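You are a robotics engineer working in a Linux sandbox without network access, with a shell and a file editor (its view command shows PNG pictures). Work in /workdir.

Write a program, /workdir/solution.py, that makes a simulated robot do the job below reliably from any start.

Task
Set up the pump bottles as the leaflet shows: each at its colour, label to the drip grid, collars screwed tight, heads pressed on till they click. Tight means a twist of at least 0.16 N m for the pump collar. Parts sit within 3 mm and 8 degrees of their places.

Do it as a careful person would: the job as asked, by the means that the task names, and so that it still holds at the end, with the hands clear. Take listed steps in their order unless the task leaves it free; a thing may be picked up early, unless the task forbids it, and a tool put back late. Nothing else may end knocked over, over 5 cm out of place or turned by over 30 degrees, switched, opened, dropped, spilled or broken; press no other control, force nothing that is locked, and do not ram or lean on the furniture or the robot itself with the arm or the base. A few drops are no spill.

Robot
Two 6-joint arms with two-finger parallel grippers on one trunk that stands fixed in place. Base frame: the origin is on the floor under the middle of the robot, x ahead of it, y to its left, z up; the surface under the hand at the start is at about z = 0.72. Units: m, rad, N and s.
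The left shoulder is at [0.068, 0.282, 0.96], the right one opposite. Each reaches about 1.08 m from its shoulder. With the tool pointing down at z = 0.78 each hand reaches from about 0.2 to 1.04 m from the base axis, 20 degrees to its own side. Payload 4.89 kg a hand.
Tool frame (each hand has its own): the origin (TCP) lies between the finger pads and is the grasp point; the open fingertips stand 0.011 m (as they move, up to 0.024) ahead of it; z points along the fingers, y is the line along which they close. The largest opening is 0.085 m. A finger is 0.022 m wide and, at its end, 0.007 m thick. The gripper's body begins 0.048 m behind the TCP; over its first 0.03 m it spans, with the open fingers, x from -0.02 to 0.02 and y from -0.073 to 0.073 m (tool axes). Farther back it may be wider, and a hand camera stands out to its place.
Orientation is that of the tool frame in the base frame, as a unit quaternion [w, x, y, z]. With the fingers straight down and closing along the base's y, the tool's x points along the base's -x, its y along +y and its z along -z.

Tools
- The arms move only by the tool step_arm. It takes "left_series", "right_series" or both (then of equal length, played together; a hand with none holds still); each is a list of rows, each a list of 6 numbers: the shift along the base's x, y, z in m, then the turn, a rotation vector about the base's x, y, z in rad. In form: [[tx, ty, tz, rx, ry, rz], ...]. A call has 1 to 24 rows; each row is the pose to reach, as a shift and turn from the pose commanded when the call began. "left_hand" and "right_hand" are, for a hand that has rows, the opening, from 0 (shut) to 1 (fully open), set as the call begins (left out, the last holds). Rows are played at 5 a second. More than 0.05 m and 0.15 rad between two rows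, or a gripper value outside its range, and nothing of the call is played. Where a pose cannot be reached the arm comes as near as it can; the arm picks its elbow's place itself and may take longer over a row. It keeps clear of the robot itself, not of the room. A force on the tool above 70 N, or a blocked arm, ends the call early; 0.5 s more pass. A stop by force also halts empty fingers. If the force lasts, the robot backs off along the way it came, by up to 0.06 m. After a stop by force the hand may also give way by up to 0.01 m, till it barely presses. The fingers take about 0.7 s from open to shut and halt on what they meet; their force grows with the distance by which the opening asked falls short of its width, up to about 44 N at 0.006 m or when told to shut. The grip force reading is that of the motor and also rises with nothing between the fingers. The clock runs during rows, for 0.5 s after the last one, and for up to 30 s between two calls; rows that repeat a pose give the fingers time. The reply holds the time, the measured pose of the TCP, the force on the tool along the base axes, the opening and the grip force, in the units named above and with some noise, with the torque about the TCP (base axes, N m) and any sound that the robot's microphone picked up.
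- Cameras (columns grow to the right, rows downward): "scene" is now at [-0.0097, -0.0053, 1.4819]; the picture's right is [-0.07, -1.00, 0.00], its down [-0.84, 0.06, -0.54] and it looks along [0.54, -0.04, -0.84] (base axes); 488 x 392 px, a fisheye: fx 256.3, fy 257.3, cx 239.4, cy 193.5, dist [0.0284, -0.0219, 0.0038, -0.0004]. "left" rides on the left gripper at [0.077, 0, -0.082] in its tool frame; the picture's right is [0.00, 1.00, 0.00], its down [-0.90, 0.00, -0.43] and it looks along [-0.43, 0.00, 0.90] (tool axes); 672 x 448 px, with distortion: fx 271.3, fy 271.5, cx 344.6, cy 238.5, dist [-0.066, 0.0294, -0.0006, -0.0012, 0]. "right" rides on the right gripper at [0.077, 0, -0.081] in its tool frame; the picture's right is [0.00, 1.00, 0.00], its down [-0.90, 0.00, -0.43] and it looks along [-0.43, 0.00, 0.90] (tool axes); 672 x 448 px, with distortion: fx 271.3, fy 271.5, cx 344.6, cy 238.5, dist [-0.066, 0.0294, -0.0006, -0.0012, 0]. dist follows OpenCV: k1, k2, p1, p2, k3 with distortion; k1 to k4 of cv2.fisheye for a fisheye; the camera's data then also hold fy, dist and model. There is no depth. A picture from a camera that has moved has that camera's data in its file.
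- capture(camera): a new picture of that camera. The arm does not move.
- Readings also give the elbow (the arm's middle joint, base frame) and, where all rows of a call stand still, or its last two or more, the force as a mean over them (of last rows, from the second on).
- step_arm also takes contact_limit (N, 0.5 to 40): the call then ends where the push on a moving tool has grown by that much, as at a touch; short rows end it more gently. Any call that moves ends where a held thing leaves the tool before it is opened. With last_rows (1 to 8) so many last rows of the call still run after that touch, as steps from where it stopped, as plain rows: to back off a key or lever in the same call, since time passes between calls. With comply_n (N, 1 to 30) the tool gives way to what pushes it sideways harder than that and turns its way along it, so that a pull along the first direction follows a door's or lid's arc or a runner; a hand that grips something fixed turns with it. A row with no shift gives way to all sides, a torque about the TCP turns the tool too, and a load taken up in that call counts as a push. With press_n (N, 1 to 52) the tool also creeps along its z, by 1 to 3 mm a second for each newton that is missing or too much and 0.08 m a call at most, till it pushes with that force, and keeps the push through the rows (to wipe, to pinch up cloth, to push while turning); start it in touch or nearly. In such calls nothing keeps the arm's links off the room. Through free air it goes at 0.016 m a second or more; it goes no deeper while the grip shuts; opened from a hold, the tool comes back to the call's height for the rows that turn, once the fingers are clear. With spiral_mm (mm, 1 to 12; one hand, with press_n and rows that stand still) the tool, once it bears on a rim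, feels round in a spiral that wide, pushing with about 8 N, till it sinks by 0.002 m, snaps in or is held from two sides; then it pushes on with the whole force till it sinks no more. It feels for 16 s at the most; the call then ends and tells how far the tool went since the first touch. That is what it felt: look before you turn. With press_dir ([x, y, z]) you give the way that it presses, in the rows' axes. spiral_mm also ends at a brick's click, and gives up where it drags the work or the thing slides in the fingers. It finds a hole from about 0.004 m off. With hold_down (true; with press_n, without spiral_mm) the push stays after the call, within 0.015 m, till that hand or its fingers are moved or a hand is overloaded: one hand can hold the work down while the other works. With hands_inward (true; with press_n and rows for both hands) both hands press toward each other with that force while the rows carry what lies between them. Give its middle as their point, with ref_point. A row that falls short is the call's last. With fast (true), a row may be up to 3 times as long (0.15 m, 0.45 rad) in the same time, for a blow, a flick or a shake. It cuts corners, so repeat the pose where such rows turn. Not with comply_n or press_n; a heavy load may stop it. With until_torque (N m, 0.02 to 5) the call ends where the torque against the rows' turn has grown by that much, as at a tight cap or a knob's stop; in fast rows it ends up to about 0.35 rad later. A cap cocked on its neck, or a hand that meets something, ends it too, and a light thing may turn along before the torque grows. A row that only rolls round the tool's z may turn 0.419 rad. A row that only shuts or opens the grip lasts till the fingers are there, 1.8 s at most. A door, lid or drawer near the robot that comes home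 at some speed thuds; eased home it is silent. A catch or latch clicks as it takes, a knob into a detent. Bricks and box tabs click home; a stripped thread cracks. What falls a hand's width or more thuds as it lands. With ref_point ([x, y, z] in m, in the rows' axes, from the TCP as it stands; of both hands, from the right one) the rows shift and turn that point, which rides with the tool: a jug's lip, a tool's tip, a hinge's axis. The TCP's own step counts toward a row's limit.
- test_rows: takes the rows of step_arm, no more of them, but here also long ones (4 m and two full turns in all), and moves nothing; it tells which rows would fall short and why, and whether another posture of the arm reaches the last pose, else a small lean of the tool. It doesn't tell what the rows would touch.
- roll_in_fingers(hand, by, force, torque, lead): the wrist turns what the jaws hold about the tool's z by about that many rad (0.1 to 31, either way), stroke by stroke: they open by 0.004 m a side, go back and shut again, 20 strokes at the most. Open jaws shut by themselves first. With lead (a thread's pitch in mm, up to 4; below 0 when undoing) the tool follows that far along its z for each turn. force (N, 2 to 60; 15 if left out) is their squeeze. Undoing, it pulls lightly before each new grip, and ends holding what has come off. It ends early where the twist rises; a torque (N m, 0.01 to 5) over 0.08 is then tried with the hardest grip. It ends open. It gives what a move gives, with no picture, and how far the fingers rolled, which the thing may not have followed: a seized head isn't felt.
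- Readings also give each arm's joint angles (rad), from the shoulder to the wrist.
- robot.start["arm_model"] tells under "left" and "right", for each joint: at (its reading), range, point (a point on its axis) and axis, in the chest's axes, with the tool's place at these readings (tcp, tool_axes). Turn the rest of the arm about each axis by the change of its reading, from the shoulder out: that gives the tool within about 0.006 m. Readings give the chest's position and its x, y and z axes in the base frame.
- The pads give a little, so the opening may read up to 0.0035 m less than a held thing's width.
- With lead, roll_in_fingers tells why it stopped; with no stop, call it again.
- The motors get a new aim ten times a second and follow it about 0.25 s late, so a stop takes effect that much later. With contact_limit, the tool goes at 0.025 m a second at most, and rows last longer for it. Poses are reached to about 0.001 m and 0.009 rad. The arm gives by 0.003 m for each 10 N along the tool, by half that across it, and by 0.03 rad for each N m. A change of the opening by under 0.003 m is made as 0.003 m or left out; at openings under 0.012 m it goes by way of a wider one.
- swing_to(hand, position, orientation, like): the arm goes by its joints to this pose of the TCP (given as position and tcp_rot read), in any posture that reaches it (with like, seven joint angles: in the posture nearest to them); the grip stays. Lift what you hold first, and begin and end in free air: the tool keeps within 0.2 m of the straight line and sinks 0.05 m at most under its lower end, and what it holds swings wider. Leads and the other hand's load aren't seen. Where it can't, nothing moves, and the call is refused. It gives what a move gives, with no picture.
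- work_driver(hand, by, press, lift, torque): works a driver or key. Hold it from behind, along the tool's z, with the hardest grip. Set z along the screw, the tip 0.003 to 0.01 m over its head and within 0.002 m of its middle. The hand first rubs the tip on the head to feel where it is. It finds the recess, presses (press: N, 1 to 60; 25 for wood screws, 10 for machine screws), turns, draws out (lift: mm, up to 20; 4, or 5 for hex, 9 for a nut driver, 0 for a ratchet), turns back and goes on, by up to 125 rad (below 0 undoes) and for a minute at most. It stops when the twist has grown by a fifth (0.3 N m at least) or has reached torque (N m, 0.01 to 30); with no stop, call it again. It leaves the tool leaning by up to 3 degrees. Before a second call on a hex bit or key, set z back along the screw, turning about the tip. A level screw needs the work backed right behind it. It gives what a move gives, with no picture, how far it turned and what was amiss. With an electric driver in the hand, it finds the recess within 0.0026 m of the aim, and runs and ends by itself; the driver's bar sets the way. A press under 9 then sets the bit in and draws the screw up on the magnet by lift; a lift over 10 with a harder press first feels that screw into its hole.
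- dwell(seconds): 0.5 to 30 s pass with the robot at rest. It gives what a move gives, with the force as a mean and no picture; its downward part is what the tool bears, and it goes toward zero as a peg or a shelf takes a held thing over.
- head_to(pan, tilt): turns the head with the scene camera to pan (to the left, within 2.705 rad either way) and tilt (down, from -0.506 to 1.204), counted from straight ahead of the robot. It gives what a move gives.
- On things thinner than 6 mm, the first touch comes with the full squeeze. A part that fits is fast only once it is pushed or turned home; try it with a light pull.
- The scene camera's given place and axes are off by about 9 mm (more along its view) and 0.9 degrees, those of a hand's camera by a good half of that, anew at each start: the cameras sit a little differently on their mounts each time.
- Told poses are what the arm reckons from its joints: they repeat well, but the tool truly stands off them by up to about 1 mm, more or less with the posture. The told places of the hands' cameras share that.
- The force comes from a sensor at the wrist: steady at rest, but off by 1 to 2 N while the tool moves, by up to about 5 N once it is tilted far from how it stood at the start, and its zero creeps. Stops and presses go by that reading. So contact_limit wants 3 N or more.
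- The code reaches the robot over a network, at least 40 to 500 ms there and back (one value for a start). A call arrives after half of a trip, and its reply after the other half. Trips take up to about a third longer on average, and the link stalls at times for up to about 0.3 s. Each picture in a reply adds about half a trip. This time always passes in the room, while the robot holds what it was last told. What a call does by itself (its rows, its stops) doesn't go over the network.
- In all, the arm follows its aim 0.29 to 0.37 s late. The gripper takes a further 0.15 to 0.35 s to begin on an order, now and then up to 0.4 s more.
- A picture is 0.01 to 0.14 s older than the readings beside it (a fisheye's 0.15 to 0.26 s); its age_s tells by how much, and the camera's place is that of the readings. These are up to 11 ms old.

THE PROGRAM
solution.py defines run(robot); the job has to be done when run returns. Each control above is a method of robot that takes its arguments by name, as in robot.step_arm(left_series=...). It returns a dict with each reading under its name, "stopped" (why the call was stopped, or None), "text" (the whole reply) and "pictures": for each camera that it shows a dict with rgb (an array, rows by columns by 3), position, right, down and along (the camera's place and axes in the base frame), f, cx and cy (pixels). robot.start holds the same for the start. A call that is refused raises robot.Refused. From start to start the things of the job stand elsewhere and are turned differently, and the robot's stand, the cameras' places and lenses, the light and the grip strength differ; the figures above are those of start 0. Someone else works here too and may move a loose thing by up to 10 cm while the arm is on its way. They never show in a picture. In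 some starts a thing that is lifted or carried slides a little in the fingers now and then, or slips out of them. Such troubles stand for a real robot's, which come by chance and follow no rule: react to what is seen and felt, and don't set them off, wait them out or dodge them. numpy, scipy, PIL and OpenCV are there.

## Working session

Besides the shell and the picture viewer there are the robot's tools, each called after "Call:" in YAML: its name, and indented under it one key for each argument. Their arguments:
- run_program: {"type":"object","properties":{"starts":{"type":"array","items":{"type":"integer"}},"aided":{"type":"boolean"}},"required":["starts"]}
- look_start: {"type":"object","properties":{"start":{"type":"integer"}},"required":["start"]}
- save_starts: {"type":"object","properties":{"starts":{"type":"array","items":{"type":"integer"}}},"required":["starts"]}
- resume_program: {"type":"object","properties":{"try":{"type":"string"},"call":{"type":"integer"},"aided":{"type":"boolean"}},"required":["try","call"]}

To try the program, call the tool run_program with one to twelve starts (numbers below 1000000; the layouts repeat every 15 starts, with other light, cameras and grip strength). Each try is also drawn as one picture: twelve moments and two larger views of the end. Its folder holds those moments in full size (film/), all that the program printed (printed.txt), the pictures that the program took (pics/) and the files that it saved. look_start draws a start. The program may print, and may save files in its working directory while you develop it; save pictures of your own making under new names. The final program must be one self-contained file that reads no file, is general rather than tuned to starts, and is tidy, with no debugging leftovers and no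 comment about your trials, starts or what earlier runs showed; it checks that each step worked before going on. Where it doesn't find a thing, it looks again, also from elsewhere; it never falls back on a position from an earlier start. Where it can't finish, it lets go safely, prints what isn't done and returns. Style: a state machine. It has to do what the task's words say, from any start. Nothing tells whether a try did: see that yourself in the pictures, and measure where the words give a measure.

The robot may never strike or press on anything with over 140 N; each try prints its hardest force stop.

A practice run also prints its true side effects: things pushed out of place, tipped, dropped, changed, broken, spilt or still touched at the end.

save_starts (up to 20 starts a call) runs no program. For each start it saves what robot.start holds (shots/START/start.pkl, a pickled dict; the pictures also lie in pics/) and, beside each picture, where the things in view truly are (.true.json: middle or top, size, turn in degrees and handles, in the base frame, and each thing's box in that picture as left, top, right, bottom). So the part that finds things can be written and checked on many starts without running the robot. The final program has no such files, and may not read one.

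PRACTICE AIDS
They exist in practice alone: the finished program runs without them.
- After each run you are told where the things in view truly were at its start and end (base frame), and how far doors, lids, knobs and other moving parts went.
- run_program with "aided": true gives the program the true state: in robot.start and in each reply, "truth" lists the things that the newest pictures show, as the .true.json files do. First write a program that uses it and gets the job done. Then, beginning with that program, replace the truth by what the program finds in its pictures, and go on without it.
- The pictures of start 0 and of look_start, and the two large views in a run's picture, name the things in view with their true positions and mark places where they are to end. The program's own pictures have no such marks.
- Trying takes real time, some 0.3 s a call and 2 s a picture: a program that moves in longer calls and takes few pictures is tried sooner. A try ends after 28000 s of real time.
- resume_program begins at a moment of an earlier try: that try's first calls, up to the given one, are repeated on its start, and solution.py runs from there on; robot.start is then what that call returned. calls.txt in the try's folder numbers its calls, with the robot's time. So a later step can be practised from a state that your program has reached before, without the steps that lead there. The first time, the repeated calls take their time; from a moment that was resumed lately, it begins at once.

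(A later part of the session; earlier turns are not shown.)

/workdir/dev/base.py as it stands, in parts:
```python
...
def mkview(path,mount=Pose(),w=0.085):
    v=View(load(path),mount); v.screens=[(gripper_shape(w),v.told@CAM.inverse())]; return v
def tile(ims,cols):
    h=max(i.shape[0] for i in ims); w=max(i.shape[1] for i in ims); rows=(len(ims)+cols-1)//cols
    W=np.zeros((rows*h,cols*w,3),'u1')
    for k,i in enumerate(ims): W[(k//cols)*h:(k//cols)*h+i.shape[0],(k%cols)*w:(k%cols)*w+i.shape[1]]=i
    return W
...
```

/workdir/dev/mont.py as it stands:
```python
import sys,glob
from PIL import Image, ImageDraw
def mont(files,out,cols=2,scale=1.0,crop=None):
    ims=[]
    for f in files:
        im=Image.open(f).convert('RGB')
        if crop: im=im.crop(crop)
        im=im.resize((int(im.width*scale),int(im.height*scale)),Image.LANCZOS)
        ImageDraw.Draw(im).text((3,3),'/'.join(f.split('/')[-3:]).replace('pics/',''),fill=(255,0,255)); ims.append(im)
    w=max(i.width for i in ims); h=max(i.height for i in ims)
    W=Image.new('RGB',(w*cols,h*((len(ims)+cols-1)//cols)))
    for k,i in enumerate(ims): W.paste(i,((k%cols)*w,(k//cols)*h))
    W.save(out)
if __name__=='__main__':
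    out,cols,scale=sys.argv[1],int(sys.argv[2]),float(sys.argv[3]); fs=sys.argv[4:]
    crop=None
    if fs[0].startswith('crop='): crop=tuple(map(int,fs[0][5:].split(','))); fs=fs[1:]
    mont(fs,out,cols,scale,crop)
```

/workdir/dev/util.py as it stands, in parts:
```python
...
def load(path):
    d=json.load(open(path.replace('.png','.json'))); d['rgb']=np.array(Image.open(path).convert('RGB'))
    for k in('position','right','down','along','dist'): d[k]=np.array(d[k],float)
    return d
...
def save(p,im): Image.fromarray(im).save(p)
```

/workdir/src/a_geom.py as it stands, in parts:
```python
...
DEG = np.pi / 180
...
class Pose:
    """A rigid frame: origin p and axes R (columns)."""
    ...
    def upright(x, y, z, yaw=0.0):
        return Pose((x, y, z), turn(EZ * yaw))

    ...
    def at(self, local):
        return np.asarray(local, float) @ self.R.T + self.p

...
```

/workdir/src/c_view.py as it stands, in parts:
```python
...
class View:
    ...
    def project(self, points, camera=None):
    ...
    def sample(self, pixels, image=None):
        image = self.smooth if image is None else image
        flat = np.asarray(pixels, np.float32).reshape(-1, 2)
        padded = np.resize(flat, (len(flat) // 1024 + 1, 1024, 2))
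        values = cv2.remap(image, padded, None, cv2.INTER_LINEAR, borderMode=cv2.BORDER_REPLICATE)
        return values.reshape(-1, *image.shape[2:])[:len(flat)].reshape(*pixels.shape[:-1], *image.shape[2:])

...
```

Call:
run_program:
  starts: [0,1,2,3,4,5,6,7]
  aided: true

```text
start 0: the program ran to its end; ended at 53 s after 27 calls; force stops 0; side effects: none; picture: runs/012_start0/film.png
truly, at the start (base frame, m): bamboo bottle stand middle [0.717, 0.12, 0.74], turned -105.0 degrees; teal bottle middle [1.03, 0.301, 0.781], turned -129.0 degrees; pump insert middle [0.604, -0.129, 0.786], turned -134.0 degrees; orange bottle middle [0.984, 0.244, 0.781], turned -129.0 degrees; pump insert middle [0.559, -0.176, 0.786], turned -134.0 degrees; purple bottle middle [1.075, 0.357, 0.781], turned -129.0 degrees; pump insert middle [0.513, -0.222, 0.786], turned -134.0 degrees; drip grid middle [0.936, 0.376, 0.731], turned -129.0 degrees; pump collar middle [0.542, -0.064, 0.732], turned -134.0 degrees; pump head middle [0.485, -0.009, 0.733], turned -134.0 degrees; pump collar middle [0.509, -0.116, 0.732], turned 106.0 degrees; pump head middle [0.437, -0.057, 0.733], turned -134.0 degrees; pump collar middle [0.447, -0.162, 0.732], turned -134.0 degrees; pump head middle [0.39, -0.106, 0.733], turned -134.0 degrees; pump parts tray middle [0.498, -0.116, 0.766], turned -134.0 degrees
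truly, at the end (base frame, m): bamboo bottle stand middle [0.717, 0.12, 0.74], turned -105.0 degrees; teal bottle middle [1.03, 0.301, 0.781], turned -129.0 degrees; pump insert middle [0.604, -0.129, 0.786], turned -134.0 degrees; orange bottle middle [0.984, 0.244, 0.781], turned -129.0 degrees; pump insert middle [0.559, -0.176, 0.786], turned -134.0 degrees; purple bottle middle [1.075, 0.357, 0.781], turned -129.0 degrees; pump insert middle [0.513, -0.222, 0.786], turned -134.0 degrees; drip grid middle [0.936, 0.376, 0.731], turned -129.0 degrees; pump collar middle [0.542, -0.064, 0.732], turned -134.0 degrees; pump head middle [0.485, -0.009, 0.733], turned -134.0 degrees; pump collar middle [0.509, -0.116, 0.732], turned 106.0 degrees; pump head middle [0.437, -0.057, 0.733], turned -134.0 degrees; pump collar middle [0.447, -0.162, 0.732], turned -134.0 degrees; pump head middle [0.39, -0.106, 0.733], turned -134.0 degrees; empty bottle tray middle [0.983, 0.338, 0.728], turned -129.0 degrees
None [-0.321, 0.182, 0.0, 1.532, 1.714, 1.573, -0.236] False
None [0.202, 0.18, 0.0, 1.536, 1.717, 1.567, -0.23] False
None [0.726, 0.182, 0.0, 1.531, 1.709, 1.569, -0.239] False
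None [0.771, 0.536, 0.0, 1.131, 1.927, 1.522, -0.185] False
None [0.25, 0.538, 0.0, 1.126, 1.92, 1.527, -0.18] False
None [-0.276, 0.539, 0.0, 1.124, 1.92, 1.517, -0.18] False
[0.71824227 0.12309312 0.89238008] False
[0.66156702 0.13593575 0.88090211] False
[0.71870094 0.11602698 0.89195217] False
[0.74517117 0.11292032 0.88950223] False

start 1: the program ran to its end; ended at 51 s after 27 calls; force stops 0; side effects: none; picture: runs/012_start1/film.png
truly, at the start (base frame, m): bamboo bottle stand middle [0.684, 0.075, 0.74], turned -117.0 degrees; teal bottle middle [0.966, 0.251, 0.781], turned -134.0 degrees; pump insert middle [0.603, -0.136, 0.786], turned -135.0 degrees; orange bottle middle [0.916, 0.199, 0.781], turned -134.0 degrees; pump insert middle [0.557, -0.182, 0.786], turned -135.0 degrees; purple bottle middle [1.016, 0.304, 0.781], turned -134.0 degrees; pump insert middle [0.511, -0.228, 0.786], turned -135.0 degrees; drip grid middle [0.905, 0.334, 0.731], turned 44.0 degrees; pump collar middle [0.542, -0.071, 0.732], turned -135.0 degrees; pump head middle [0.485, -0.014, 0.733], turned -135.0 degrees; pump collar middle [0.494, -0.119, 0.732], turned -135.0 degrees; pump head middle [0.437, -0.062, 0.733], turned -135.0 degrees; pump collar middle [0.445, -0.167, 0.732], turned -135.0 degrees; pump head middle [0.389, -0.111, 0.733], turned -135.0 degrees; pump parts tray middle [0.497, -0.122, 0.766], turned -135.0 degrees; empty bottle tray middle [0.922, 0.293, 0.728], turned -134.0 degrees
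truly, at the end (base frame, m): bamboo bottle stand middle [0.684, 0.075, 0.74], turned -117.0 degrees; teal bottle middle [0.966, 0.251, 0.781], turned -134.0 degrees; pump insert middle [0.603, -0.136, 0.786], turned -135.0 degrees; orange bottle middle [0.916, 0.199, 0.781], turned -134.0 degrees; pump insert middle [0.557, -0.182, 0.786], turned -135.0 degrees; purple bottle middle [1.016, 0.304, 0.781], turned -134.0 degrees; pump insert middle [0.511, -0.228, 0.786], turned -135.0 degrees; drip grid middle [0.905, 0.334, 0.731], turned 44.0 degrees; pump collar middle [0.542, -0.071, 0.732], turned -135.0 degrees; pump head middle [0.485, -0.014, 0.733], turned -135.0 degrees; pump collar middle [0.494, -0.119, 0.732], turned -135.0 degrees; pump head middle [0.437, -0.062, 0.733], turned -135.0 degrees; pump collar middle [0.445, -0.167, 0.732], turned -135.0 degrees; pump head middle [0.389, -0.111, 0.733], turned -135.0 degrees; empty bottle tray middle [0.922, 0.293, 0.728], turned -134.0 degrees
None [-0.321, 0.176, 0.0, 1.538, 1.719, 1.571, -0.236] False
None [0.204, 0.182, 0.0, 1.532, 1.714, 1.573, -0.232] False
None [0.726, 0.178, 0.0, 1.536, 1.716, 1.567, -0.234] False
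None [0.773, 0.539, 0.0, 1.122, 1.916, 1.525, -0.18] False
None [0.246, 0.536, 0.0, 1.131, 1.93, 1.517, -0.187] False
None [-0.274, 0.539, 0.0, 1.122, 1.916, 1.525, -0.175] False
[0.68762934 0.07888346 0.89216236] False
[0.6323379  0.10042576 0.88182749] False
[0.6834534  0.06980201 0.89165652] False
[0.71181752 0.06185539 0.88959902] False

start 2: the program ran to its end; ended at 45 s after 27 calls; force stops 0; side effects: none; picture: runs/012_start2/film.png
truly, at the start (base frame, m): bamboo bottle stand middle [0.734, 0.083, 0.74], turned -115.0 degrees; teal bottle middle [1.036, 0.275, 0.781], turned -139.0 degrees; pump insert middle [0.604, -0.139, 0.786], turned -137.0 degrees; orange bottle middle [0.981, 0.227, 0.781], turned -139.0 degrees; pump insert middle [0.556, -0.183, 0.786], turned -137.0 degrees; purple bottle middle [1.091, 0.322, 0.781], turned -139.0 degrees; pump insert middle [0.509, -0.227, 0.786], turned -137.0 degrees; drip grid middle [0.957, 0.365, 0.731], turned -139.0 degrees; pump collar middle [0.545, -0.071, 0.732], turned -137.0 degrees; pump head middle [0.491, -0.013, 0.733], turned -137.0 degrees; pump collar middle [0.557, -0.124, 0.732], turned 130.0 degrees; pump head middle [0.441, -0.059, 0.733], turned -137.0 degrees; pump collar middle [0.445, -0.164, 0.732], turned -137.0 degrees; pump head middle [0.391, -0.105, 0.733], turned -137.0 degrees; pump parts tray middle [0.499, -0.121, 0.766], turned -137.0 degrees; pump bottle leaflet middle [0.963, -0.143, 0.853], turned -138.0 degrees
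truly, at the end (base frame, m): bamboo bottle stand middle [0.734, 0.083, 0.74], turned -115.0 degrees; teal bottle middle [1.036, 0.275, 0.781], turned -139.0 degrees; pump insert middle [0.604, -0.139, 0.786], turned -137.0 degrees; orange bottle middle [0.981, 0.227, 0.781], turned -139.0 degrees; pump insert middle [0.556, -0.183, 0.786], turned -137.0 degrees; purple bottle middle [1.091, 0.322, 0.781], turned -139.0 degrees; pump insert middle [0.509, -0.227, 0.786], turned -137.0 degrees; drip grid middle [0.957, 0.365, 0.731], turned -139.0 degrees; pump collar middle [0.545, -0.071, 0.732], turned -137.0 degrees; pump head middle [0.491, -0.013, 0.733], turned -137.0 degrees; pump collar middle [0.557, -0.124, 0.732], turned 130.0 degrees; pump head middle [0.441, -0.059, 0.733], turned -137.0 degrees; pump collar middle [0.445, -0.164, 0.732], turned -137.0 degrees; pump head middle [0.391, -0.105, 0.733], turned -137.0 degrees; empty bottle tray middle [0.996, 0.32, 0.728], turned -139.0 degrees
None [-0.321, 0.18, 0.0, 1.532, 1.714, 1.569, -0.237] False
None [0.206, 0.183, 0.0, 1.531, 1.71, 1.573, -0.23] False
None [0.728, 0.178, 0.0, 1.539, 1.723, 1.574, -0.229] False
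None [0.771, 0.538, 0.0, 1.126, 1.92, 1.517, -0.185] False
None [0.248, 0.538, 0.0, 1.127, 1.922, 1.52, -0.178] False
None [-0.274, 0.539, 0.0, 1.124, 1.918, 1.525, -0.18] False
[0.73763538 0.08654872 0.89224811] False
[0.68139964 0.10752637 0.88113059] False
[0.73357605 0.07786883 0.89187896] False
[0.76205924 0.07029842 0.88943252] False

start 3: the program ran to its end; ended at 51 s after 27 calls; force stops 0; side effects: none; picture: runs/012_start3/film.png
truly, at the start (base frame, m): bamboo bottle stand middle [0.767, 0.151, 0.74], turned -136.0 degrees; teal bottle middle [1.069, 0.352, 0.781], turned -134.0 degrees; pump insert middle [0.674, -0.062, 0.786], turned -132.0 degrees; orange bottle middle [1.018, 0.3, 0.781], turned -134.0 degrees; pump insert middle [0.631, -0.11, 0.786], turned -132.0 degrees; purple bottle middle [1.119, 0.405, 0.781], turned -134.0 degrees; pump insert middle [0.588, -0.159, 0.786], turned -132.0 degrees; drip grid middle [0.983, 0.436, 0.731], turned -134.0 degrees; pump collar middle [0.609, 0.001, 0.732], turned -132.0 degrees; pump head middle [0.55, 0.053, 0.733], turned -132.0 degrees; pump collar middle [0.565, -0.029, 0.732], turned -21.0 degrees; pump head middle [0.504, 0.003, 0.733], turned -132.0 degrees; pump collar middle [0.519, -0.101, 0.732], turned -132.0 degrees; pump head middle [0.459, -0.048, 0.733], turned -132.0 degrees; pump parts tray middle [0.568, -0.054, 0.766], turned -132.0 degrees
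truly, at the end (base frame, m): bamboo bottle stand middle [0.767, 0.151, 0.74], turned -136.0 degrees; teal bottle middle [1.069, 0.352, 0.781], turned -134.0 degrees; pump insert middle [0.674, -0.062, 0.786], turned -132.0 degrees; orange bottle middle [1.018, 0.3, 0.781], turned -134.0 degrees; pump insert middle [0.631, -0.11, 0.786], turned -132.0 degrees; purple bottle middle [1.119, 0.405, 0.781], turned -134.0 degrees; pump insert middle [0.588, -0.159, 0.786], turned -132.0 degrees; drip grid middle [0.983, 0.436, 0.731], turned -134.0 degrees; pump collar middle [0.609, 0.001, 0.732], turned -132.0 degrees; pump head middle [0.55, 0.053, 0.733], turned -132.0 degrees; pump collar middle [0.565, -0.029, 0.732], turned -21.0 degrees; pump head middle [0.504, 0.003, 0.733], turned -132.0 degrees; pump collar middle [0.519, -0.101, 0.732], turned -132.0 degrees; pump head middle [0.459, -0.048, 0.733], turned -132.0 degrees; empty bottle tray middle [1.026, 0.394, 0.728], turned -134.0 degrees; pump bottle leaflet middle [1.042, -0.012, 0.853], turned -127.0 degrees
None [-0.319, 0.182, 0.0, 1.532, 1.716, 1.574, -0.232] False
None [0.202, 0.18, 0.0, 1.536, 1.716, 1.567, -0.236] False
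None [0.726, 0.178, 0.0, 1.538, 1.717, 1.573, -0.234] False
None [0.771, 0.539, 0.0, 1.124, 1.916, 1.522, -0.182] False
None [0.248, 0.538, 0.0, 1.127, 1.923, 1.518, -0.183] False
None [-0.274, 0.536, 0.0, 1.131, 1.929, 1.525, -0.178] False
[0.77154579 0.15316526 0.89251343] False
[0.72728704 0.19250082 0.88156733] False
[0.76577409 0.14632568 0.89165476] False
[0.78849063 0.12996318 0.88952618] False

start 4: the program ran to its end; ended at 46 s after 27 calls; force stops 0; side effects: none; picture: runs/012_start4/film.png
truly, at the start (base frame, m): bamboo bottle stand middle [0.706, 0.196, 0.74], turned -118.0 degrees; teal bottle middle [0.953, 0.365, 0.781], turned -130.0 degrees; pump insert middle [0.565, -0.035, 0.786], turned -137.0 degrees; orange bottle middle [0.907, 0.309, 0.781], turned -130.0 degrees; pump insert middle [0.517, -0.079, 0.786], turned -137.0 degrees; purple bottle middle [1.0, 0.42, 0.781], turned -130.0 degrees; pump insert middle [0.47, -0.123, 0.786], turned -137.0 degrees; drip grid middle [0.862, 0.442, 0.731], turned -130.0 degrees; pump collar middle [0.506, 0.034, 0.732], turned -137.0 degrees; pump head middle [0.452, 0.092, 0.733], turned -137.0 degrees; pump collar middle [0.456, -0.013, 0.732], turned -137.0 degrees; pump head middle [0.402, 0.046, 0.733], turned -137.0 degrees; pump collar middle [0.406, -0.059, 0.732], turned -137.0 degrees; pump head middle [0.352, 0.0, 0.733], turned -137.0 degrees; pump bottle leaflet middle [0.868, -0.035, 0.853], turned -139.0 degrees; pump parts tray middle [0.46, -0.016, 0.766], turned -137.0 degrees
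truly, at the end (base frame, m): bamboo bottle stand middle [0.706, 0.196, 0.74], turned -118.0 degrees; teal bottle middle [0.953, 0.365, 0.781], turned -130.0 degrees; pump insert middle [0.565, -0.035, 0.786], turned -137.0 degrees; orange bottle middle [0.907, 0.309, 0.781], turned -130.0 degrees; pump insert middle [0.517, -0.079, 0.786], turned -137.0 degrees; purple bottle middle [1.0, 0.42, 0.781], turned -130.0 degrees; pump insert middle [0.47, -0.123, 0.786], turned -137.0 degrees; drip grid middle [0.862, 0.442, 0.731], turned -130.0 degrees; pump collar middle [0.506, 0.034, 0.732], turned -137.0 degrees; pump head middle [0.452, 0.092, 0.733], turned -137.0 degrees; pump collar middle [0.456, -0.013, 0.732], turned -137.0 degrees; pump head middle [0.402, 0.046, 0.733], turned -137.0 degrees; pump collar middle [0.406, -0.059, 0.732], turned -137.0 degrees; pump head middle [0.352, 0.0, 0.733], turned -137.0 degrees; empty bottle tray middle [0.908, 0.403, 0.728], turned -130.0 degrees; pump bottle leaflet middle [0.868, -0.035, 0.853], turned -139.0 degrees
None [-0.321, 0.183, 0.0, 1.529, 1.707, 1.571, -0.232] False
None [0.202, 0.178, 0.0, 1.538, 1.719, 1.569, -0.236] False
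None [0.73, 0.18, 0.0, 1.534, 1.712, 1.576, -0.23] False
None [0.773, 0.541, 0.0, 1.122, 1.92, 1.525, -0.178] False
None [0.246, 0.536, 0.0, 1.129, 1.925, 1.515, -0.19] False
None [-0.274, 0.539, 0.0, 1.124, 1.918, 1.524, -0.178] False
[0.70886014 0.19880874 0.89280722] False
[0.65524522 0.22390014 0.88083274] False
[0.70570138 0.19113997 0.89299375] False
[0.73367953 0.18195154 0.88916895] False

start 5: the program ran to its end; ended at 46 s after 27 calls; force stops 0; side effects: none; picture: runs/012_start5/film.png
truly, at the start (base frame, m): bamboo bottle stand middle [0.704, 0.102, 0.74], turned -143.0 degrees; teal bottle middle [0.963, 0.247, 0.781], turned -140.0 degrees; pump insert middle [0.599, -0.129, 0.786], turned -133.0 degrees; orange bottle middle [0.908, 0.2, 0.781], turned -140.0 degrees; pump insert middle [0.555, -0.176, 0.786], turned -133.0 degrees; purple bottle middle [1.018, 0.294, 0.781], turned -140.0 degrees; pump insert middle [0.511, -0.224, 0.786], turned -133.0 degrees; drip grid middle [0.902, 0.334, 0.731], turned -104.0 degrees; pump collar middle [0.534, -0.065, 0.732], turned -133.0 degrees; pump head middle [0.476, -0.011, 0.733], turned -133.0 degrees; pump collar middle [0.488, -0.115, 0.732], turned -133.0 degrees; pump head middle [0.43, -0.062, 0.733], turned -133.0 degrees; pump collar middle [0.442, -0.165, 0.732], turned -133.0 degrees; pump head middle [0.384, -0.112, 0.733], turned -133.0 degrees; pump parts tray middle [0.492, -0.119, 0.766], turned -133.0 degrees; empty bottle tray middle [0.924, 0.293, 0.728], turned -140.0 degrees
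truly, at the end (base frame, m): bamboo bottle stand middle [0.704, 0.102, 0.74], turned -143.0 degrees; teal bottle middle [0.963, 0.247, 0.781], turned -140.0 degrees; pump insert middle [0.599, -0.129, 0.786], turned -133.0 degrees; orange bottle middle [0.908, 0.2, 0.781], turned -140.0 degrees; pump insert middle [0.555, -0.176, 0.786], turned -133.0 degrees; purple bottle middle [1.018, 0.294, 0.781], turned -140.0 degrees; pump insert middle [0.511, -0.224, 0.786], turned -133.0 degrees; drip grid middle [0.902, 0.334, 0.731], turned -104.0 degrees; pump collar middle [0.534, -0.065, 0.732], turned -133.0 degrees; pump head middle [0.476, -0.011, 0.733], turned -133.0 degrees; pump collar middle [0.488, -0.115, 0.732], turned -133.0 degrees; pump head middle [0.43, -0.062, 0.733], turned -133.0 degrees; pump collar middle [0.442, -0.165, 0.732], turned -133.0 degrees; pump head middle [0.384, -0.112, 0.733], turned -133.0 degrees; empty bottle tray middle [0.924, 0.293, 0.728], turned -140.0 degrees; pump bottle leaflet middle [0.963, -0.072, 0.853], turned -136.0 degrees
None [-0.321, 0.182, 0.0, 1.531, 1.71, 1.569, -0.234] False
None [0.204, 0.178, 0.0, 1.538, 1.719, 1.571, -0.232] False
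None [0.726, 0.18, 0.0, 1.534, 1.716, 1.569, -0.232] False
None [0.771, 0.541, 0.0, 1.122, 1.916, 1.524, -0.182] False
None [0.248, 0.538, 0.0, 1.124, 1.918, 1.52, -0.19] False
None [-0.276, 0.536, 0.0, 1.127, 1.922, 1.52, -0.183] False
[0.70914545 0.10292827 0.89205642] False
[0.66848359 0.14837091 0.88092091] False
[0.70148671 0.09852888 0.89179844] False
[0.72210044 0.07730177 0.88923555] False

start 6: the program ran to its end; ended at 48 s after 27 calls; force stops 0; side effects: none; picture: runs/012_start6/film.png
truly, at the start (base frame, m): bamboo bottle stand middle [0.724, 0.122, 0.74], turned -122.0 degrees; teal bottle middle [0.976, 0.267, 0.781], turned -138.0 degrees; pump insert middle [0.6, -0.131, 0.786], turned -133.0 degrees; orange bottle middle [0.921, 0.219, 0.781], turned -138.0 degrees; pump insert middle [0.556, -0.179, 0.786], turned -133.0 degrees; purple bottle middle [1.03, 0.316, 0.781], turned -138.0 degrees; pump insert middle [0.512, -0.227, 0.786], turned -133.0 degrees; drip grid middle [0.896, 0.357, 0.731], turned -138.0 degrees; pump collar middle [0.536, -0.068, 0.732], turned -133.0 degrees; pump head middle [0.477, -0.014, 0.733], turned -133.0 degrees; pump collar middle [0.49, -0.118, 0.732], turned -133.0 degrees; pump head middle [0.431, -0.064, 0.733], turned -133.0 degrees; pump collar middle [0.444, -0.168, 0.732], turned -133.0 degrees; pump head middle [0.385, -0.115, 0.733], turned -133.0 degrees; pump parts tray middle [0.493, -0.122, 0.766], turned -133.0 degrees; empty bottle tray middle [0.936, 0.312, 0.728], turned -138.0 degrees
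truly, at the end (base frame, m): bamboo bottle stand middle [0.724, 0.122, 0.74], turned -122.0 degrees; teal bottle middle [0.976, 0.267, 0.781], turned -138.0 degrees; pump insert middle [0.6, -0.131, 0.786], turned -133.0 degrees; orange bottle middle [0.921, 0.219, 0.781], turned -138.0 degrees; pump insert middle [0.556, -0.179, 0.786], turned -133.0 degrees; purple bottle middle [1.03, 0.316, 0.781], turned -138.0 degrees; pump insert middle [0.512, -0.227, 0.786], turned -133.0 degrees; drip grid middle [0.896, 0.357, 0.731], turned -138.0 degrees; pump collar middle [0.536, -0.068, 0.732], turned -133.0 degrees; pump head middle [0.477, -0.014, 0.733], turned -133.0 degrees; pump collar middle [0.49, -0.118, 0.732], turned -133.0 degrees; pump head middle [0.431, -0.064, 0.733], turned -133.0 degrees; pump collar middle [0.444, -0.168, 0.732], turned -133.0 degrees; pump head middle [0.385, -0.115, 0.733], turned -133.0 degrees; empty bottle tray middle [0.936, 0.312, 0.728], turned -138.0 degrees
None [-0.321, 0.178, 0.0, 1.538, 1.721, 1.571, -0.23] False
None [0.202, 0.183, 0.0, 1.529, 1.705, 1.567, -0.241] False
None [0.728, 0.178, 0.0, 1.538, 1.719, 1.574, -0.227] False
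None [0.771, 0.539, 0.0, 1.126, 1.92, 1.52, -0.182] False
None [0.248, 0.538, 0.0, 1.126, 1.918, 1.522, -0.183] False
None [-0.274, 0.536, 0.0, 1.129, 1.927, 1.522, -0.185] False
[0.72725291 0.12504601 0.89241438] False
[0.67586167 0.15301776 0.88101628] False
[0.72316396 0.11733664 0.89212868] False
[0.75014676 0.10652956 0.89025158] False

start 7: the program ran to its end; ended at 51 s after 27 calls; force stops 0; side effects: none; picture: runs/012_start7/film.png
truly, at the start (base frame, m): bamboo bottle stand middle [0.769, 0.067, 0.74], turned -127.0 degrees; teal bottle middle [1.027, 0.215, 0.781], turned -136.0 degrees; pump insert middle [0.64, -0.167, 0.786], turned -131.0 degrees; orange bottle middle [0.974, 0.165, 0.781], turned -136.0 degrees; pump insert middle [0.598, -0.216, 0.786], turned -131.0 degrees; purple bottle middle [1.079, 0.266, 0.781], turned -136.0 degrees; pump insert middle [0.555, -0.265, 0.786], turned -131.0 degrees; drip grid middle [0.943, 0.302, 0.731], turned -136.0 degrees; pump collar middle [0.575, -0.106, 0.732], turned -131.0 degrees; pump head middle [0.515, -0.054, 0.733], turned -131.0 degrees; pump collar middle [0.53, -0.157, 0.732], turned -131.0 degrees; pump head middle [0.47, -0.105, 0.733], turned -131.0 degrees; pump collar middle [0.485, -0.209, 0.732], turned -131.0 degrees; pump head middle [0.425, -0.156, 0.733], turned -131.0 degrees; pump parts tray middle [0.534, -0.161, 0.766], turned -131.0 degrees
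truly, at the end (base frame, m): bamboo bottle stand middle [0.769, 0.067, 0.74], turned -127.0 degrees; teal bottle middle [1.027, 0.215, 0.781], turned -136.0 degrees; pump insert middle [0.64, -0.167, 0.786], turned -131.0 degrees; orange bottle middle [0.974, 0.165, 0.781], turned -136.0 degrees; pump insert middle [0.598, -0.216, 0.786], turned -131.0 degrees; purple bottle middle [1.079, 0.266, 0.781], turned -136.0 degrees; pump insert middle [0.555, -0.265, 0.786], turned -131.0 degrees; drip grid middle [0.943, 0.302, 0.731], turned -136.0 degrees; pump collar middle [0.575, -0.106, 0.732], turned -131.0 degrees; pump head middle [0.515, -0.054, 0.733], turned -131.0 degrees; pump collar middle [0.53, -0.157, 0.732], turned -131.0 degrees; pump head middle [0.47, -0.105, 0.733], turned -131.0 degrees; pump collar middle [0.485, -0.209, 0.732], turned -131.0 degrees; pump head middle [0.425, -0.156, 0.733], turned -131.0 degrees; empty bottle tray middle [0.985, 0.258, 0.728], turned -136.0 degrees
None [-0.321, 0.18, 0.0, 1.534, 1.717, 1.571, -0.234] False
None [0.204, 0.183, 0.0, 1.531, 1.709, 1.571, -0.23] False
None [0.726, 0.178, 0.0, 1.536, 1.717, 1.569, -0.232] False
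None [0.775, 0.541, 0.0, 1.122, 1.916, 1.531, -0.18] False
None [0.248, 0.539, 0.0, 1.124, 1.92, 1.52, -0.188] False
None [-0.278, 0.534, 0.0, 1.133, 1.929, 1.515, -0.183] False
[0.77343578 0.06906177 0.89244371] False
[0.72140412 0.10187975 0.88073149] False
[0.76857128 0.06310167 0.89231564] False
[0.79238408 0.04805109 0.88945449] False
```

```bash
cd /workdir; sed -i "s/; print(a.reply.*$//; s/; print(a.pose.p.*$//" dev/exp4.py; cat src/a_geom.py src/b_shapes.py src/c_view.py src/e_arm.py dev/exp4.py > solution.py; ls runs/012_start3/pics | head -30 | tr '\n' ' '; python3 dev/mont.py dev/m1.png 3 0.9 $(ls runs/012_start3/pics/*left.png | tail -12)
```

```text
000_left.json 000_left.png 000_right.json 000_right.png 000_scene.json 000_scene.png 005_left.json 005_left.png 008_left.json 008_left.png 010_left.json 010_left.png 013_left.json 013_left.png 015_left.json 015_left.png 018_left.json 018_left.png 020_left.json 020_left.png 023_left.json 023_left.png 025_left.json 025_left.png 028_left.json 028_left.png 032_left.json 032_left.png 034_left.json 034_left.png 
```

View /workdir/dev/m1.png

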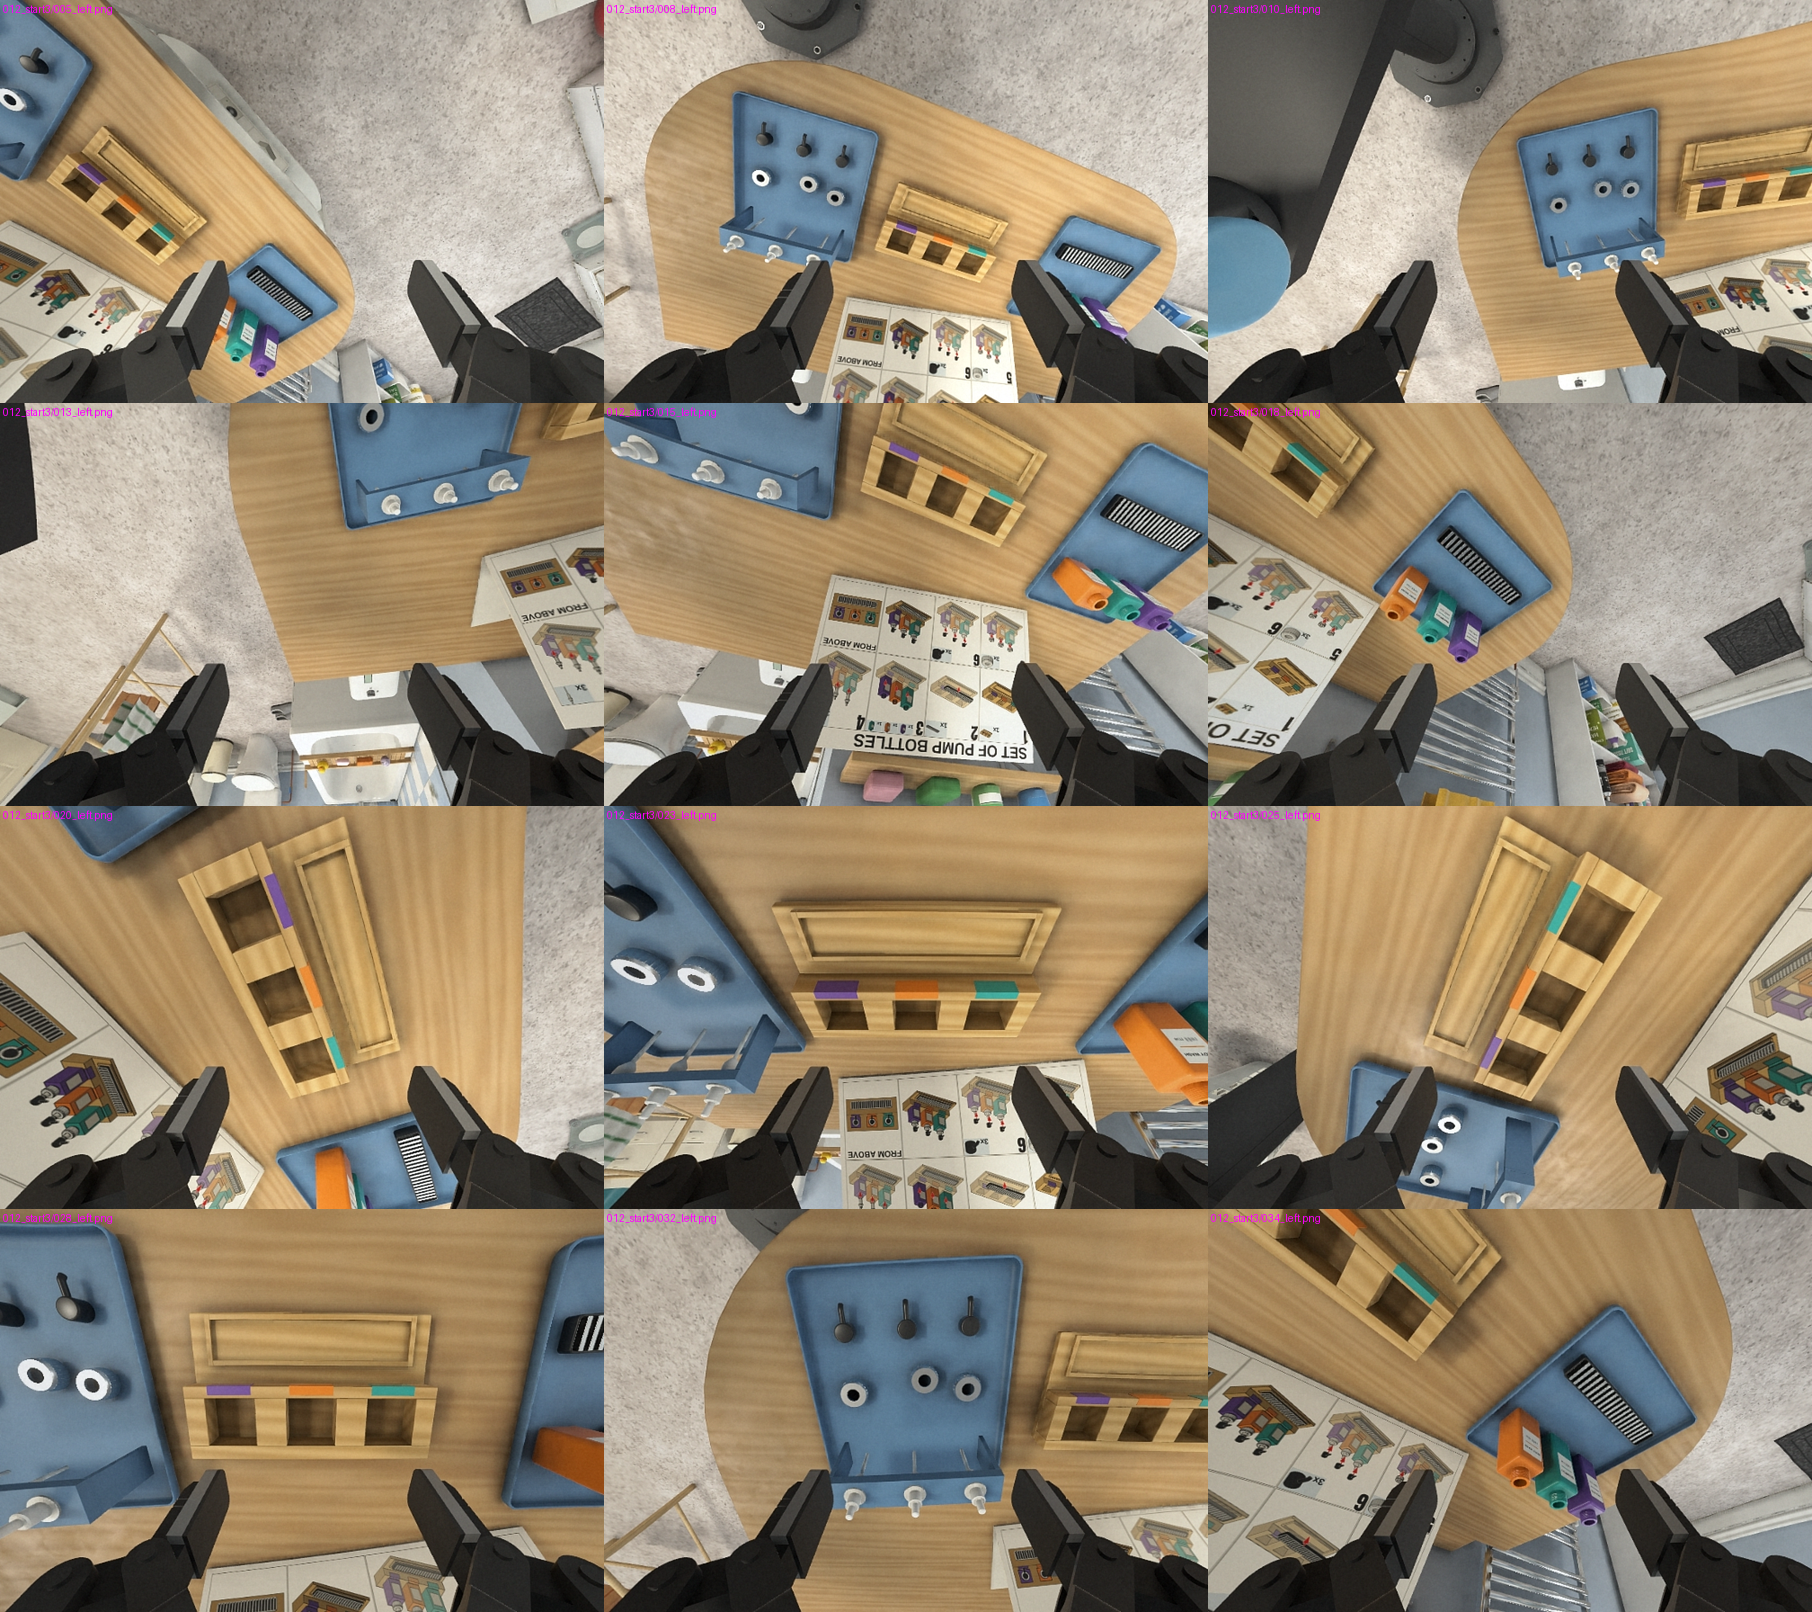

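Call:
run_program:
  starts: [8,9,10,11,12,14]
  aided: true

```text
start 8: the program ran to its end; ended at 50 s after 27 calls; force stops 0; side effects: none; picture: runs/013_start8/film.png
truly, at the start (base frame, m): bamboo bottle stand middle [0.669, 0.125, 0.74], turned -101.0 degrees; teal bottle middle [0.995, 0.269, 0.781], turned -129.0 degrees; pump insert middle [0.6, -0.138, 0.786], turned -137.0 degrees; orange bottle middle [0.949, 0.212, 0.781], turned -129.0 degrees; pump insert middle [0.552, -0.182, 0.786], turned -137.0 degrees; purple bottle middle [1.04, 0.326, 0.781], turned -129.0 degrees; pump insert middle [0.504, -0.227, 0.786], turned -137.0 degrees; drip grid middle [0.901, 0.344, 0.731], turned -129.0 degrees; pump collar middle [0.541, -0.07, 0.732], turned -137.0 degrees; pump head middle [0.486, -0.012, 0.733], turned -137.0 degrees; pump collar middle [0.514, -0.129, 0.732], turned -79.0 degrees; pump head middle [0.437, -0.058, 0.733], turned -137.0 degrees; pump collar middle [0.441, -0.163, 0.732], turned -137.0 degrees; pump head middle [0.387, -0.104, 0.733], turned -137.0 degrees; pump parts tray middle [0.494, -0.12, 0.766], turned -137.0 degrees; pump bottle leaflet middle [0.954, -0.081, 0.853], turned -131.0 degrees
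truly, at the end (base frame, m): bamboo bottle stand middle [0.669, 0.125, 0.74], turned -101.0 degrees; teal bottle middle [0.995, 0.269, 0.781], turned -129.0 degrees; pump insert middle [0.6, -0.138, 0.786], turned -137.0 degrees; orange bottle middle [0.949, 0.212, 0.781], turned -129.0 degrees; pump insert middle [0.552, -0.182, 0.786], turned -137.0 degrees; purple bottle middle [1.04, 0.326, 0.781], turned -129.0 degrees; pump insert middle [0.504, -0.227, 0.786], turned -137.0 degrees; drip grid middle [0.901, 0.344, 0.731], turned -129.0 degrees; pump collar middle [0.541, -0.07, 0.732], turned -137.0 degrees; pump head middle [0.486, -0.012, 0.733], turned -137.0 degrees; pump collar middle [0.514, -0.129, 0.732], turned -79.0 degrees; pump head middle [0.437, -0.058, 0.733], turned -137.0 degrees; pump collar middle [0.441, -0.163, 0.732], turned -137.0 degrees; pump head middle [0.387, -0.104, 0.733], turned -137.0 degrees; empty bottle tray middle [0.948, 0.307, 0.728], turned -129.0 degrees; pump bottle leaflet middle [0.954, -0.081, 0.853], turned -131.0 degrees

start 9: the program ran to its end; ended at 49 s after 27 calls; force stops 0; side effects: none; picture: runs/013_start9/film.png
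truly, at the start (base frame, m): bamboo bottle stand middle [0.733, 0.03, 0.74], turned -141.0 degrees; teal bottle middle [1.032, 0.231, 0.781], turned -138.0 degrees; pump insert middle [0.639, -0.172, 0.786], turned -135.0 degrees; orange bottle middle [0.978, 0.183, 0.781], turned -138.0 degrees; pump insert middle [0.593, -0.218, 0.786], turned -135.0 degrees; purple bottle middle [1.086, 0.28, 0.781], turned -138.0 degrees; pump insert middle [0.547, -0.264, 0.786], turned -135.0 degrees; drip grid middle [0.952, 0.321, 0.731], turned -138.0 degrees; pump collar middle [0.577, -0.106, 0.732], turned -135.0 degrees; pump head middle [0.521, -0.05, 0.733], turned -135.0 degrees; pump collar middle [0.529, -0.154, 0.732], turned -135.0 degrees; pump head middle [0.473, -0.098, 0.733], turned -135.0 degrees; pump collar middle [0.481, -0.202, 0.732], turned -135.0 degrees; pump head middle [0.425, -0.146, 0.733], turned -135.0 degrees; pump parts tray middle [0.532, -0.158, 0.766], turned -135.0 degrees; pump bottle leaflet middle [0.994, -0.132, 0.853], turned -140.0 degrees
truly, at the end (base frame, m): bamboo bottle stand middle [0.733, 0.03, 0.74], turned -141.0 degrees; teal bottle middle [1.032, 0.231, 0.781], turned -138.0 degrees; pump insert middle [0.639, -0.172, 0.786], turned -135.0 degrees; orange bottle middle [0.978, 0.183, 0.781], turned -138.0 degrees; pump insert middle [0.593, -0.218, 0.786], turned -135.0 degrees; purple bottle middle [1.086, 0.28, 0.781], turned -138.0 degrees; pump insert middle [0.547, -0.264, 0.786], turned -135.0 degrees; drip grid middle [0.952, 0.321, 0.731], turned -138.0 degrees; pump collar middle [0.577, -0.106, 0.732], turned -135.0 degrees; pump head middle [0.521, -0.05, 0.733], turned -135.0 degrees; pump collar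 middle [0.529, -0.154, 0.732], turned -135.0 degrees; pump head middle [0.473, -0.098, 0.733], turned -135.0 degrees; pump collar middle [0.481, -0.202, 0.732], turned -135.0 degrees; pump head middle [0.425, -0.146, 0.733], turned -135.0 degrees; empty bottle tray middle [0.992, 0.276, 0.728], turned -138.0 degrees

start 10: the program ran to its end; ended at 48 s after 27 calls; force stops 0; side effects: none; picture: runs/013_start10/film.png
truly, at the start (base frame, m): bamboo bottle stand middle [0.733, 0.206, 0.74], turned -124.0 degrees; teal bottle middle [0.948, 0.366, 0.781], turned -136.0 degrees; pump insert middle [0.569, -0.032, 0.786], turned -136.0 degrees; orange bottle middle [0.896, 0.316, 0.781], turned -136.0 degrees; pump insert middle [0.523, -0.078, 0.786], turned -136.0 degrees; purple bottle middle [1.001, 0.416, 0.781], turned -136.0 degrees; pump insert middle [0.476, -0.123, 0.786], turned -136.0 degrees; drip grid middle [0.855, 0.434, 0.731], turned -147.0 degrees; pump collar middle [0.509, 0.034, 0.732], turned -136.0 degrees; pump head middle [0.453, 0.091, 0.733], turned -136.0 degrees; pump collar middle [0.46, -0.013, 0.732], turned -136.0 degrees; pump head middle [0.404, 0.044, 0.733], turned -136.0 degrees; pump collar middle [0.411, -0.061, 0.732], turned -136.0 degrees; pump head middle [0.356, -0.004, 0.733], turned -136.0 degrees; pump parts tray middle [0.463, -0.017, 0.766], turned -136.0 degrees; pump bottle leaflet middle [0.923, -0.018, 0.853], turned -127.0 degrees
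truly, at the end (base frame, m): bamboo bottle stand middle [0.733, 0.206, 0.74], turned -124.0 degrees; teal bottle middle [0.948, 0.366, 0.781], turned -136.0 degrees; pump insert middle [0.569, -0.032, 0.786], turned -136.0 degrees; orange bottle middle [0.896, 0.316, 0.781], turned -136.0 degrees; pump insert middle [0.523, -0.078, 0.786], turned -136.0 degrees; purple bottle middle [1.001, 0.416, 0.781], turned -136.0 degrees; pump insert middle [0.476, -0.123, 0.786], turned -136.0 degrees; drip grid middle [0.855, 0.434, 0.731], turned -147.0 degrees; pump collar middle [0.509, 0.034, 0.732], turned -136.0 degrees; pump head middle [0.453, 0.091, 0.733], turned -136.0 degrees; pump collar middle [0.46, -0.013, 0.732], turned -136.0 degrees; pump head middle [0.404, 0.044, 0.733], turned -136.0 degrees; pump collar middle [0.411, -0.061, 0.732], turned -136.0 degrees; pump head middle [0.356, -0.004, 0.733], turned -136.0 degrees; empty bottle tray middle [0.907, 0.409, 0.728], turned -136.0 degrees; pump bottle leaflet middle [0.923, -0.018, 0.853], turned -127.0 degrees

start 11: the program ran to its end; ended at 51 s after 27 calls; force stops 0; side effects: none; picture: runs/013_start11/film.png
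truly, at the start (base frame, m): bamboo bottle stand middle [0.776, 0.131, 0.74], turned -151.0 degrees; teal bottle middle [1.063, 0.285, 0.781], turned -124.0 degrees; pump insert middle [0.668, -0.127, 0.786], turned -130.0 degrees; orange bottle middle [1.023, 0.224, 0.781], turned -124.0 degrees; pump insert middle [0.625, -0.177, 0.786], turned -130.0 degrees; purple bottle middle [1.103, 0.345, 0.781], turned -124.0 degrees; pump insert middle [0.583, -0.226, 0.786], turned -130.0 degrees; drip grid middle [0.963, 0.351, 0.731], turned -124.0 degrees; pump collar middle [0.601, -0.066, 0.732], turned -130.0 degrees; pump head middle [0.54, -0.015, 0.733], turned -130.0 degrees; pump collar middle [0.557, -0.118, 0.732], turned -130.0 degrees; pump head middle [0.496, -0.067, 0.733], turned -130.0 degrees; pump collar middle [0.513, -0.17, 0.732], turned -130.0 degrees; pump head middle [0.452, -0.118, 0.733], turned -130.0 degrees; pump parts tray middle [0.561, -0.121, 0.766], turned -130.0 degrees; empty bottle tray middle [1.013, 0.318, 0.728], turned -124.0 degrees
truly, at the end (base frame, m): bamboo bottle stand middle [0.776, 0.131, 0.74], turned -151.0 degrees; teal bottle middle [1.063, 0.285, 0.781], turned -124.0 degrees; pump insert middle [0.668, -0.127, 0.786], turned -130.0 degrees; orange bottle middle [1.023, 0.224, 0.781], turned -124.0 degrees; pump insert middle [0.625, -0.177, 0.786], turned -130.0 degrees; purple bottle middle [1.103, 0.345, 0.781], turned -124.0 degrees; pump insert middle [0.583, -0.226, 0.786], turned -130.0 degrees; drip grid middle [0.963, 0.351, 0.731], turned -124.0 degrees; pump collar middle [0.601, -0.066, 0.732], turned -130.0 degrees; pump head middle [0.54, -0.015, 0.733], turned -130.0 degrees; pump collar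 middle [0.557, -0.118, 0.732], turned -130.0 degrees; pump head middle [0.496, -0.067, 0.733], turned -130.0 degrees; pump collar middle [0.513, -0.17, 0.732], turned -130.0 degrees; pump head middle [0.452, -0.118, 0.733], turned -130.0 degrees; empty bottle tray middle [1.013, 0.318, 0.728], turned -124.0 degrees

start 12: the program ran to its end; ended at 55 s after 27 calls; force stops 0; side effects: none; picture: runs/013_start12/film.png
truly, at the start (base frame, m): bamboo bottle stand middle [0.777, 0.053, 0.74], turned -144.0 degrees; teal bottle middle [0.999, 0.215, 0.781], turned -137.0 degrees; pump insert middle [0.639, -0.172, 0.786], turned -135.0 degrees; orange bottle middle [0.946, 0.166, 0.781], turned -137.0 degrees; pump insert middle [0.593, -0.218, 0.786], turned -135.0 degrees; purple bottle middle [1.053, 0.264, 0.781], turned -137.0 degrees; pump insert middle [0.547, -0.264, 0.786], turned -135.0 degrees; drip grid middle [0.918, 0.303, 0.731], turned -137.0 degrees; pump collar middle [0.577, -0.106, 0.732], turned -135.0 degrees; pump head middle [0.521, -0.05, 0.733], turned -135.0 degrees; pump collar middle [0.529, -0.154, 0.732], turned -135.0 degrees; pump head middle [0.473, -0.098, 0.733], turned -135.0 degrees; pump collar middle [0.481, -0.202, 0.732], turned -135.0 degrees; pump head middle [0.425, -0.146, 0.733], turned -135.0 degrees; pump parts tray middle [0.532, -0.158, 0.766], turned -135.0 degrees
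truly, at the end (base frame, m): bamboo bottle stand middle [0.777, 0.053, 0.74], turned -144.0 degrees; teal bottle middle [0.999, 0.215, 0.781], turned -137.0 degrees; pump insert middle [0.639, -0.172, 0.786], turned -135.0 degrees; orange bottle middle [0.946, 0.166, 0.781], turned -137.0 degrees; pump insert middle [0.593, -0.218, 0.786], turned -135.0 degrees; purple bottle middle [1.053, 0.264, 0.781], turned -137.0 degrees; pump insert middle [0.547, -0.264, 0.786], turned -135.0 degrees; drip grid middle [0.918, 0.303, 0.731], turned -137.0 degrees; pump collar middle [0.577, -0.106, 0.732], turned -135.0 degrees; pump head middle [0.521, -0.05, 0.733], turned -135.0 degrees; pump collar middle [0.529, -0.154, 0.732], turned -135.0 degrees; pump head middle [0.473, -0.098, 0.733], turned -135.0 degrees; pump collar middle [0.481, -0.202, 0.732], turned -135.0 degrees; pump head middle [0.425, -0.146, 0.733], turned -135.0 degrees; empty bottle tray middle [0.959, 0.259, 0.728], turned -137.0 degrees

start 14: the program ran to its end; ended at 49 s after 27 calls; force stops 0; side effects: none; picture: runs/013_start14/film.png
truly, at the start (base frame, m): bamboo bottle stand middle [0.71, 0.143, 0.74], turned -101.0 degrees; teal bottle middle [0.989, 0.324, 0.781], turned -138.0 degrees; pump insert middle [0.568, -0.101, 0.786], turned -135.0 degrees; orange bottle middle [0.935, 0.275, 0.781], turned -138.0 degrees; pump insert middle [0.522, -0.147, 0.786], turned -135.0 degrees; purple bottle middle [1.044, 0.372, 0.781], turned -138.0 degrees; pump insert middle [0.476, -0.193, 0.786], turned -135.0 degrees; drip grid middle [0.91, 0.414, 0.731], turned -138.0 degrees; pump collar middle [0.506, -0.035, 0.732], turned -135.0 degrees; pump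 head middle [0.45, 0.021, 0.733], turned -135.0 degrees; pump collar middle [0.476, -0.115, 0.732], turned 90.0 degrees; pump head middle [0.402, -0.027, 0.733], turned -135.0 degrees; pump collar middle [0.41, -0.132, 0.732], turned -135.0 degrees; pump head middle [0.354, -0.075, 0.733], turned -135.0 degrees; pump parts tray middle [0.462, -0.087, 0.766], turned -135.0 degrees; pump bottle leaflet middle [0.895, -0.114, 0.853], turned -132.0 degrees
truly, at the end (base frame, m): bamboo bottle stand middle [0.71, 0.143, 0.74], turned -101.0 degrees; teal bottle middle [0.989, 0.324, 0.781], turned -138.0 degrees; pump insert middle [0.568, -0.101, 0.786], turned -135.0 degrees; orange bottle middle [0.935, 0.275, 0.781], turned -138.0 degrees; pump insert middle [0.522, -0.147, 0.786], turned -135.0 degrees; purple bottle middle [1.044, 0.372, 0.781], turned -138.0 degrees; pump insert middle [0.476, -0.193, 0.786], turned -135.0 degrees; drip grid middle [0.91, 0.414, 0.731], turned -138.0 degrees; pump collar middle [0.506, -0.035, 0.732], turned -135.0 degrees; pump head middle [0.45, 0.021, 0.733], turned -135.0 degrees; pump collar middle [0.476, -0.115, 0.732], turned 90.0 degrees; pump head middle [0.402, -0.027, 0.733], turned -135.0 degrees; pump collar middle [0.41, -0.132, 0.732], turned -135.0 degrees; pump head middle [0.354, -0.075, 0.733], turned -135.0 degrees; empty bottle tray middle [0.95, 0.369, 0.728], turned -138.0 degrees; pump bottle leaflet middle [0.895, -0.114, 0.853], turned -132.0 degrees
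```

```bash
cd /workdir; cat > dev/t9.py <<'E'
exec(open('/workdir/dev/base.py').read())
def truth(s):
    th={}
    for f in glob.glob(f'/workdir/shots/{s%15}/pics/*.true.json'):
        for t in json.load(open(f))['things']: th[(t['name'],tuple(t['centre']))]=t
    T={}
    for k in sorted(th): T.setdefault(k[0],[]).append(th[k])
    return T
RUNS={int(d.split('start')[1]):d for d in glob.glob('/workdir/runs/01[23]_start*')}
def pics(s): return sorted(glob.glob(RUNS[s]+'/pics/*left.png'))[1:]
E
cat > dev/t10.py <<'E'
exec(open('/workdir/dev/t9.py').read())
ims=[]
for s in sorted(RUNS):
    v=mkview(pics(s)[1]); T=truth(s); P=T['pump parts tray'][0]; P=Pose.upright(*P['centre'][:2],0.741,P['yaw']*DEG)
    a,b=np.meshgrid(np.arange(0.14,-0.60,-0.0012),np.arange(0.16,-0.16,-0.0012))
    ims.append(v.sample(v.project(P.at(np.stack([a,b,0*a],-1))),v.rgb).astype('u1')[:,::-1])
save('dev/m1.png',tile(ims,3))
E
python3 dev/t10.py
```

```text
(no output)
```

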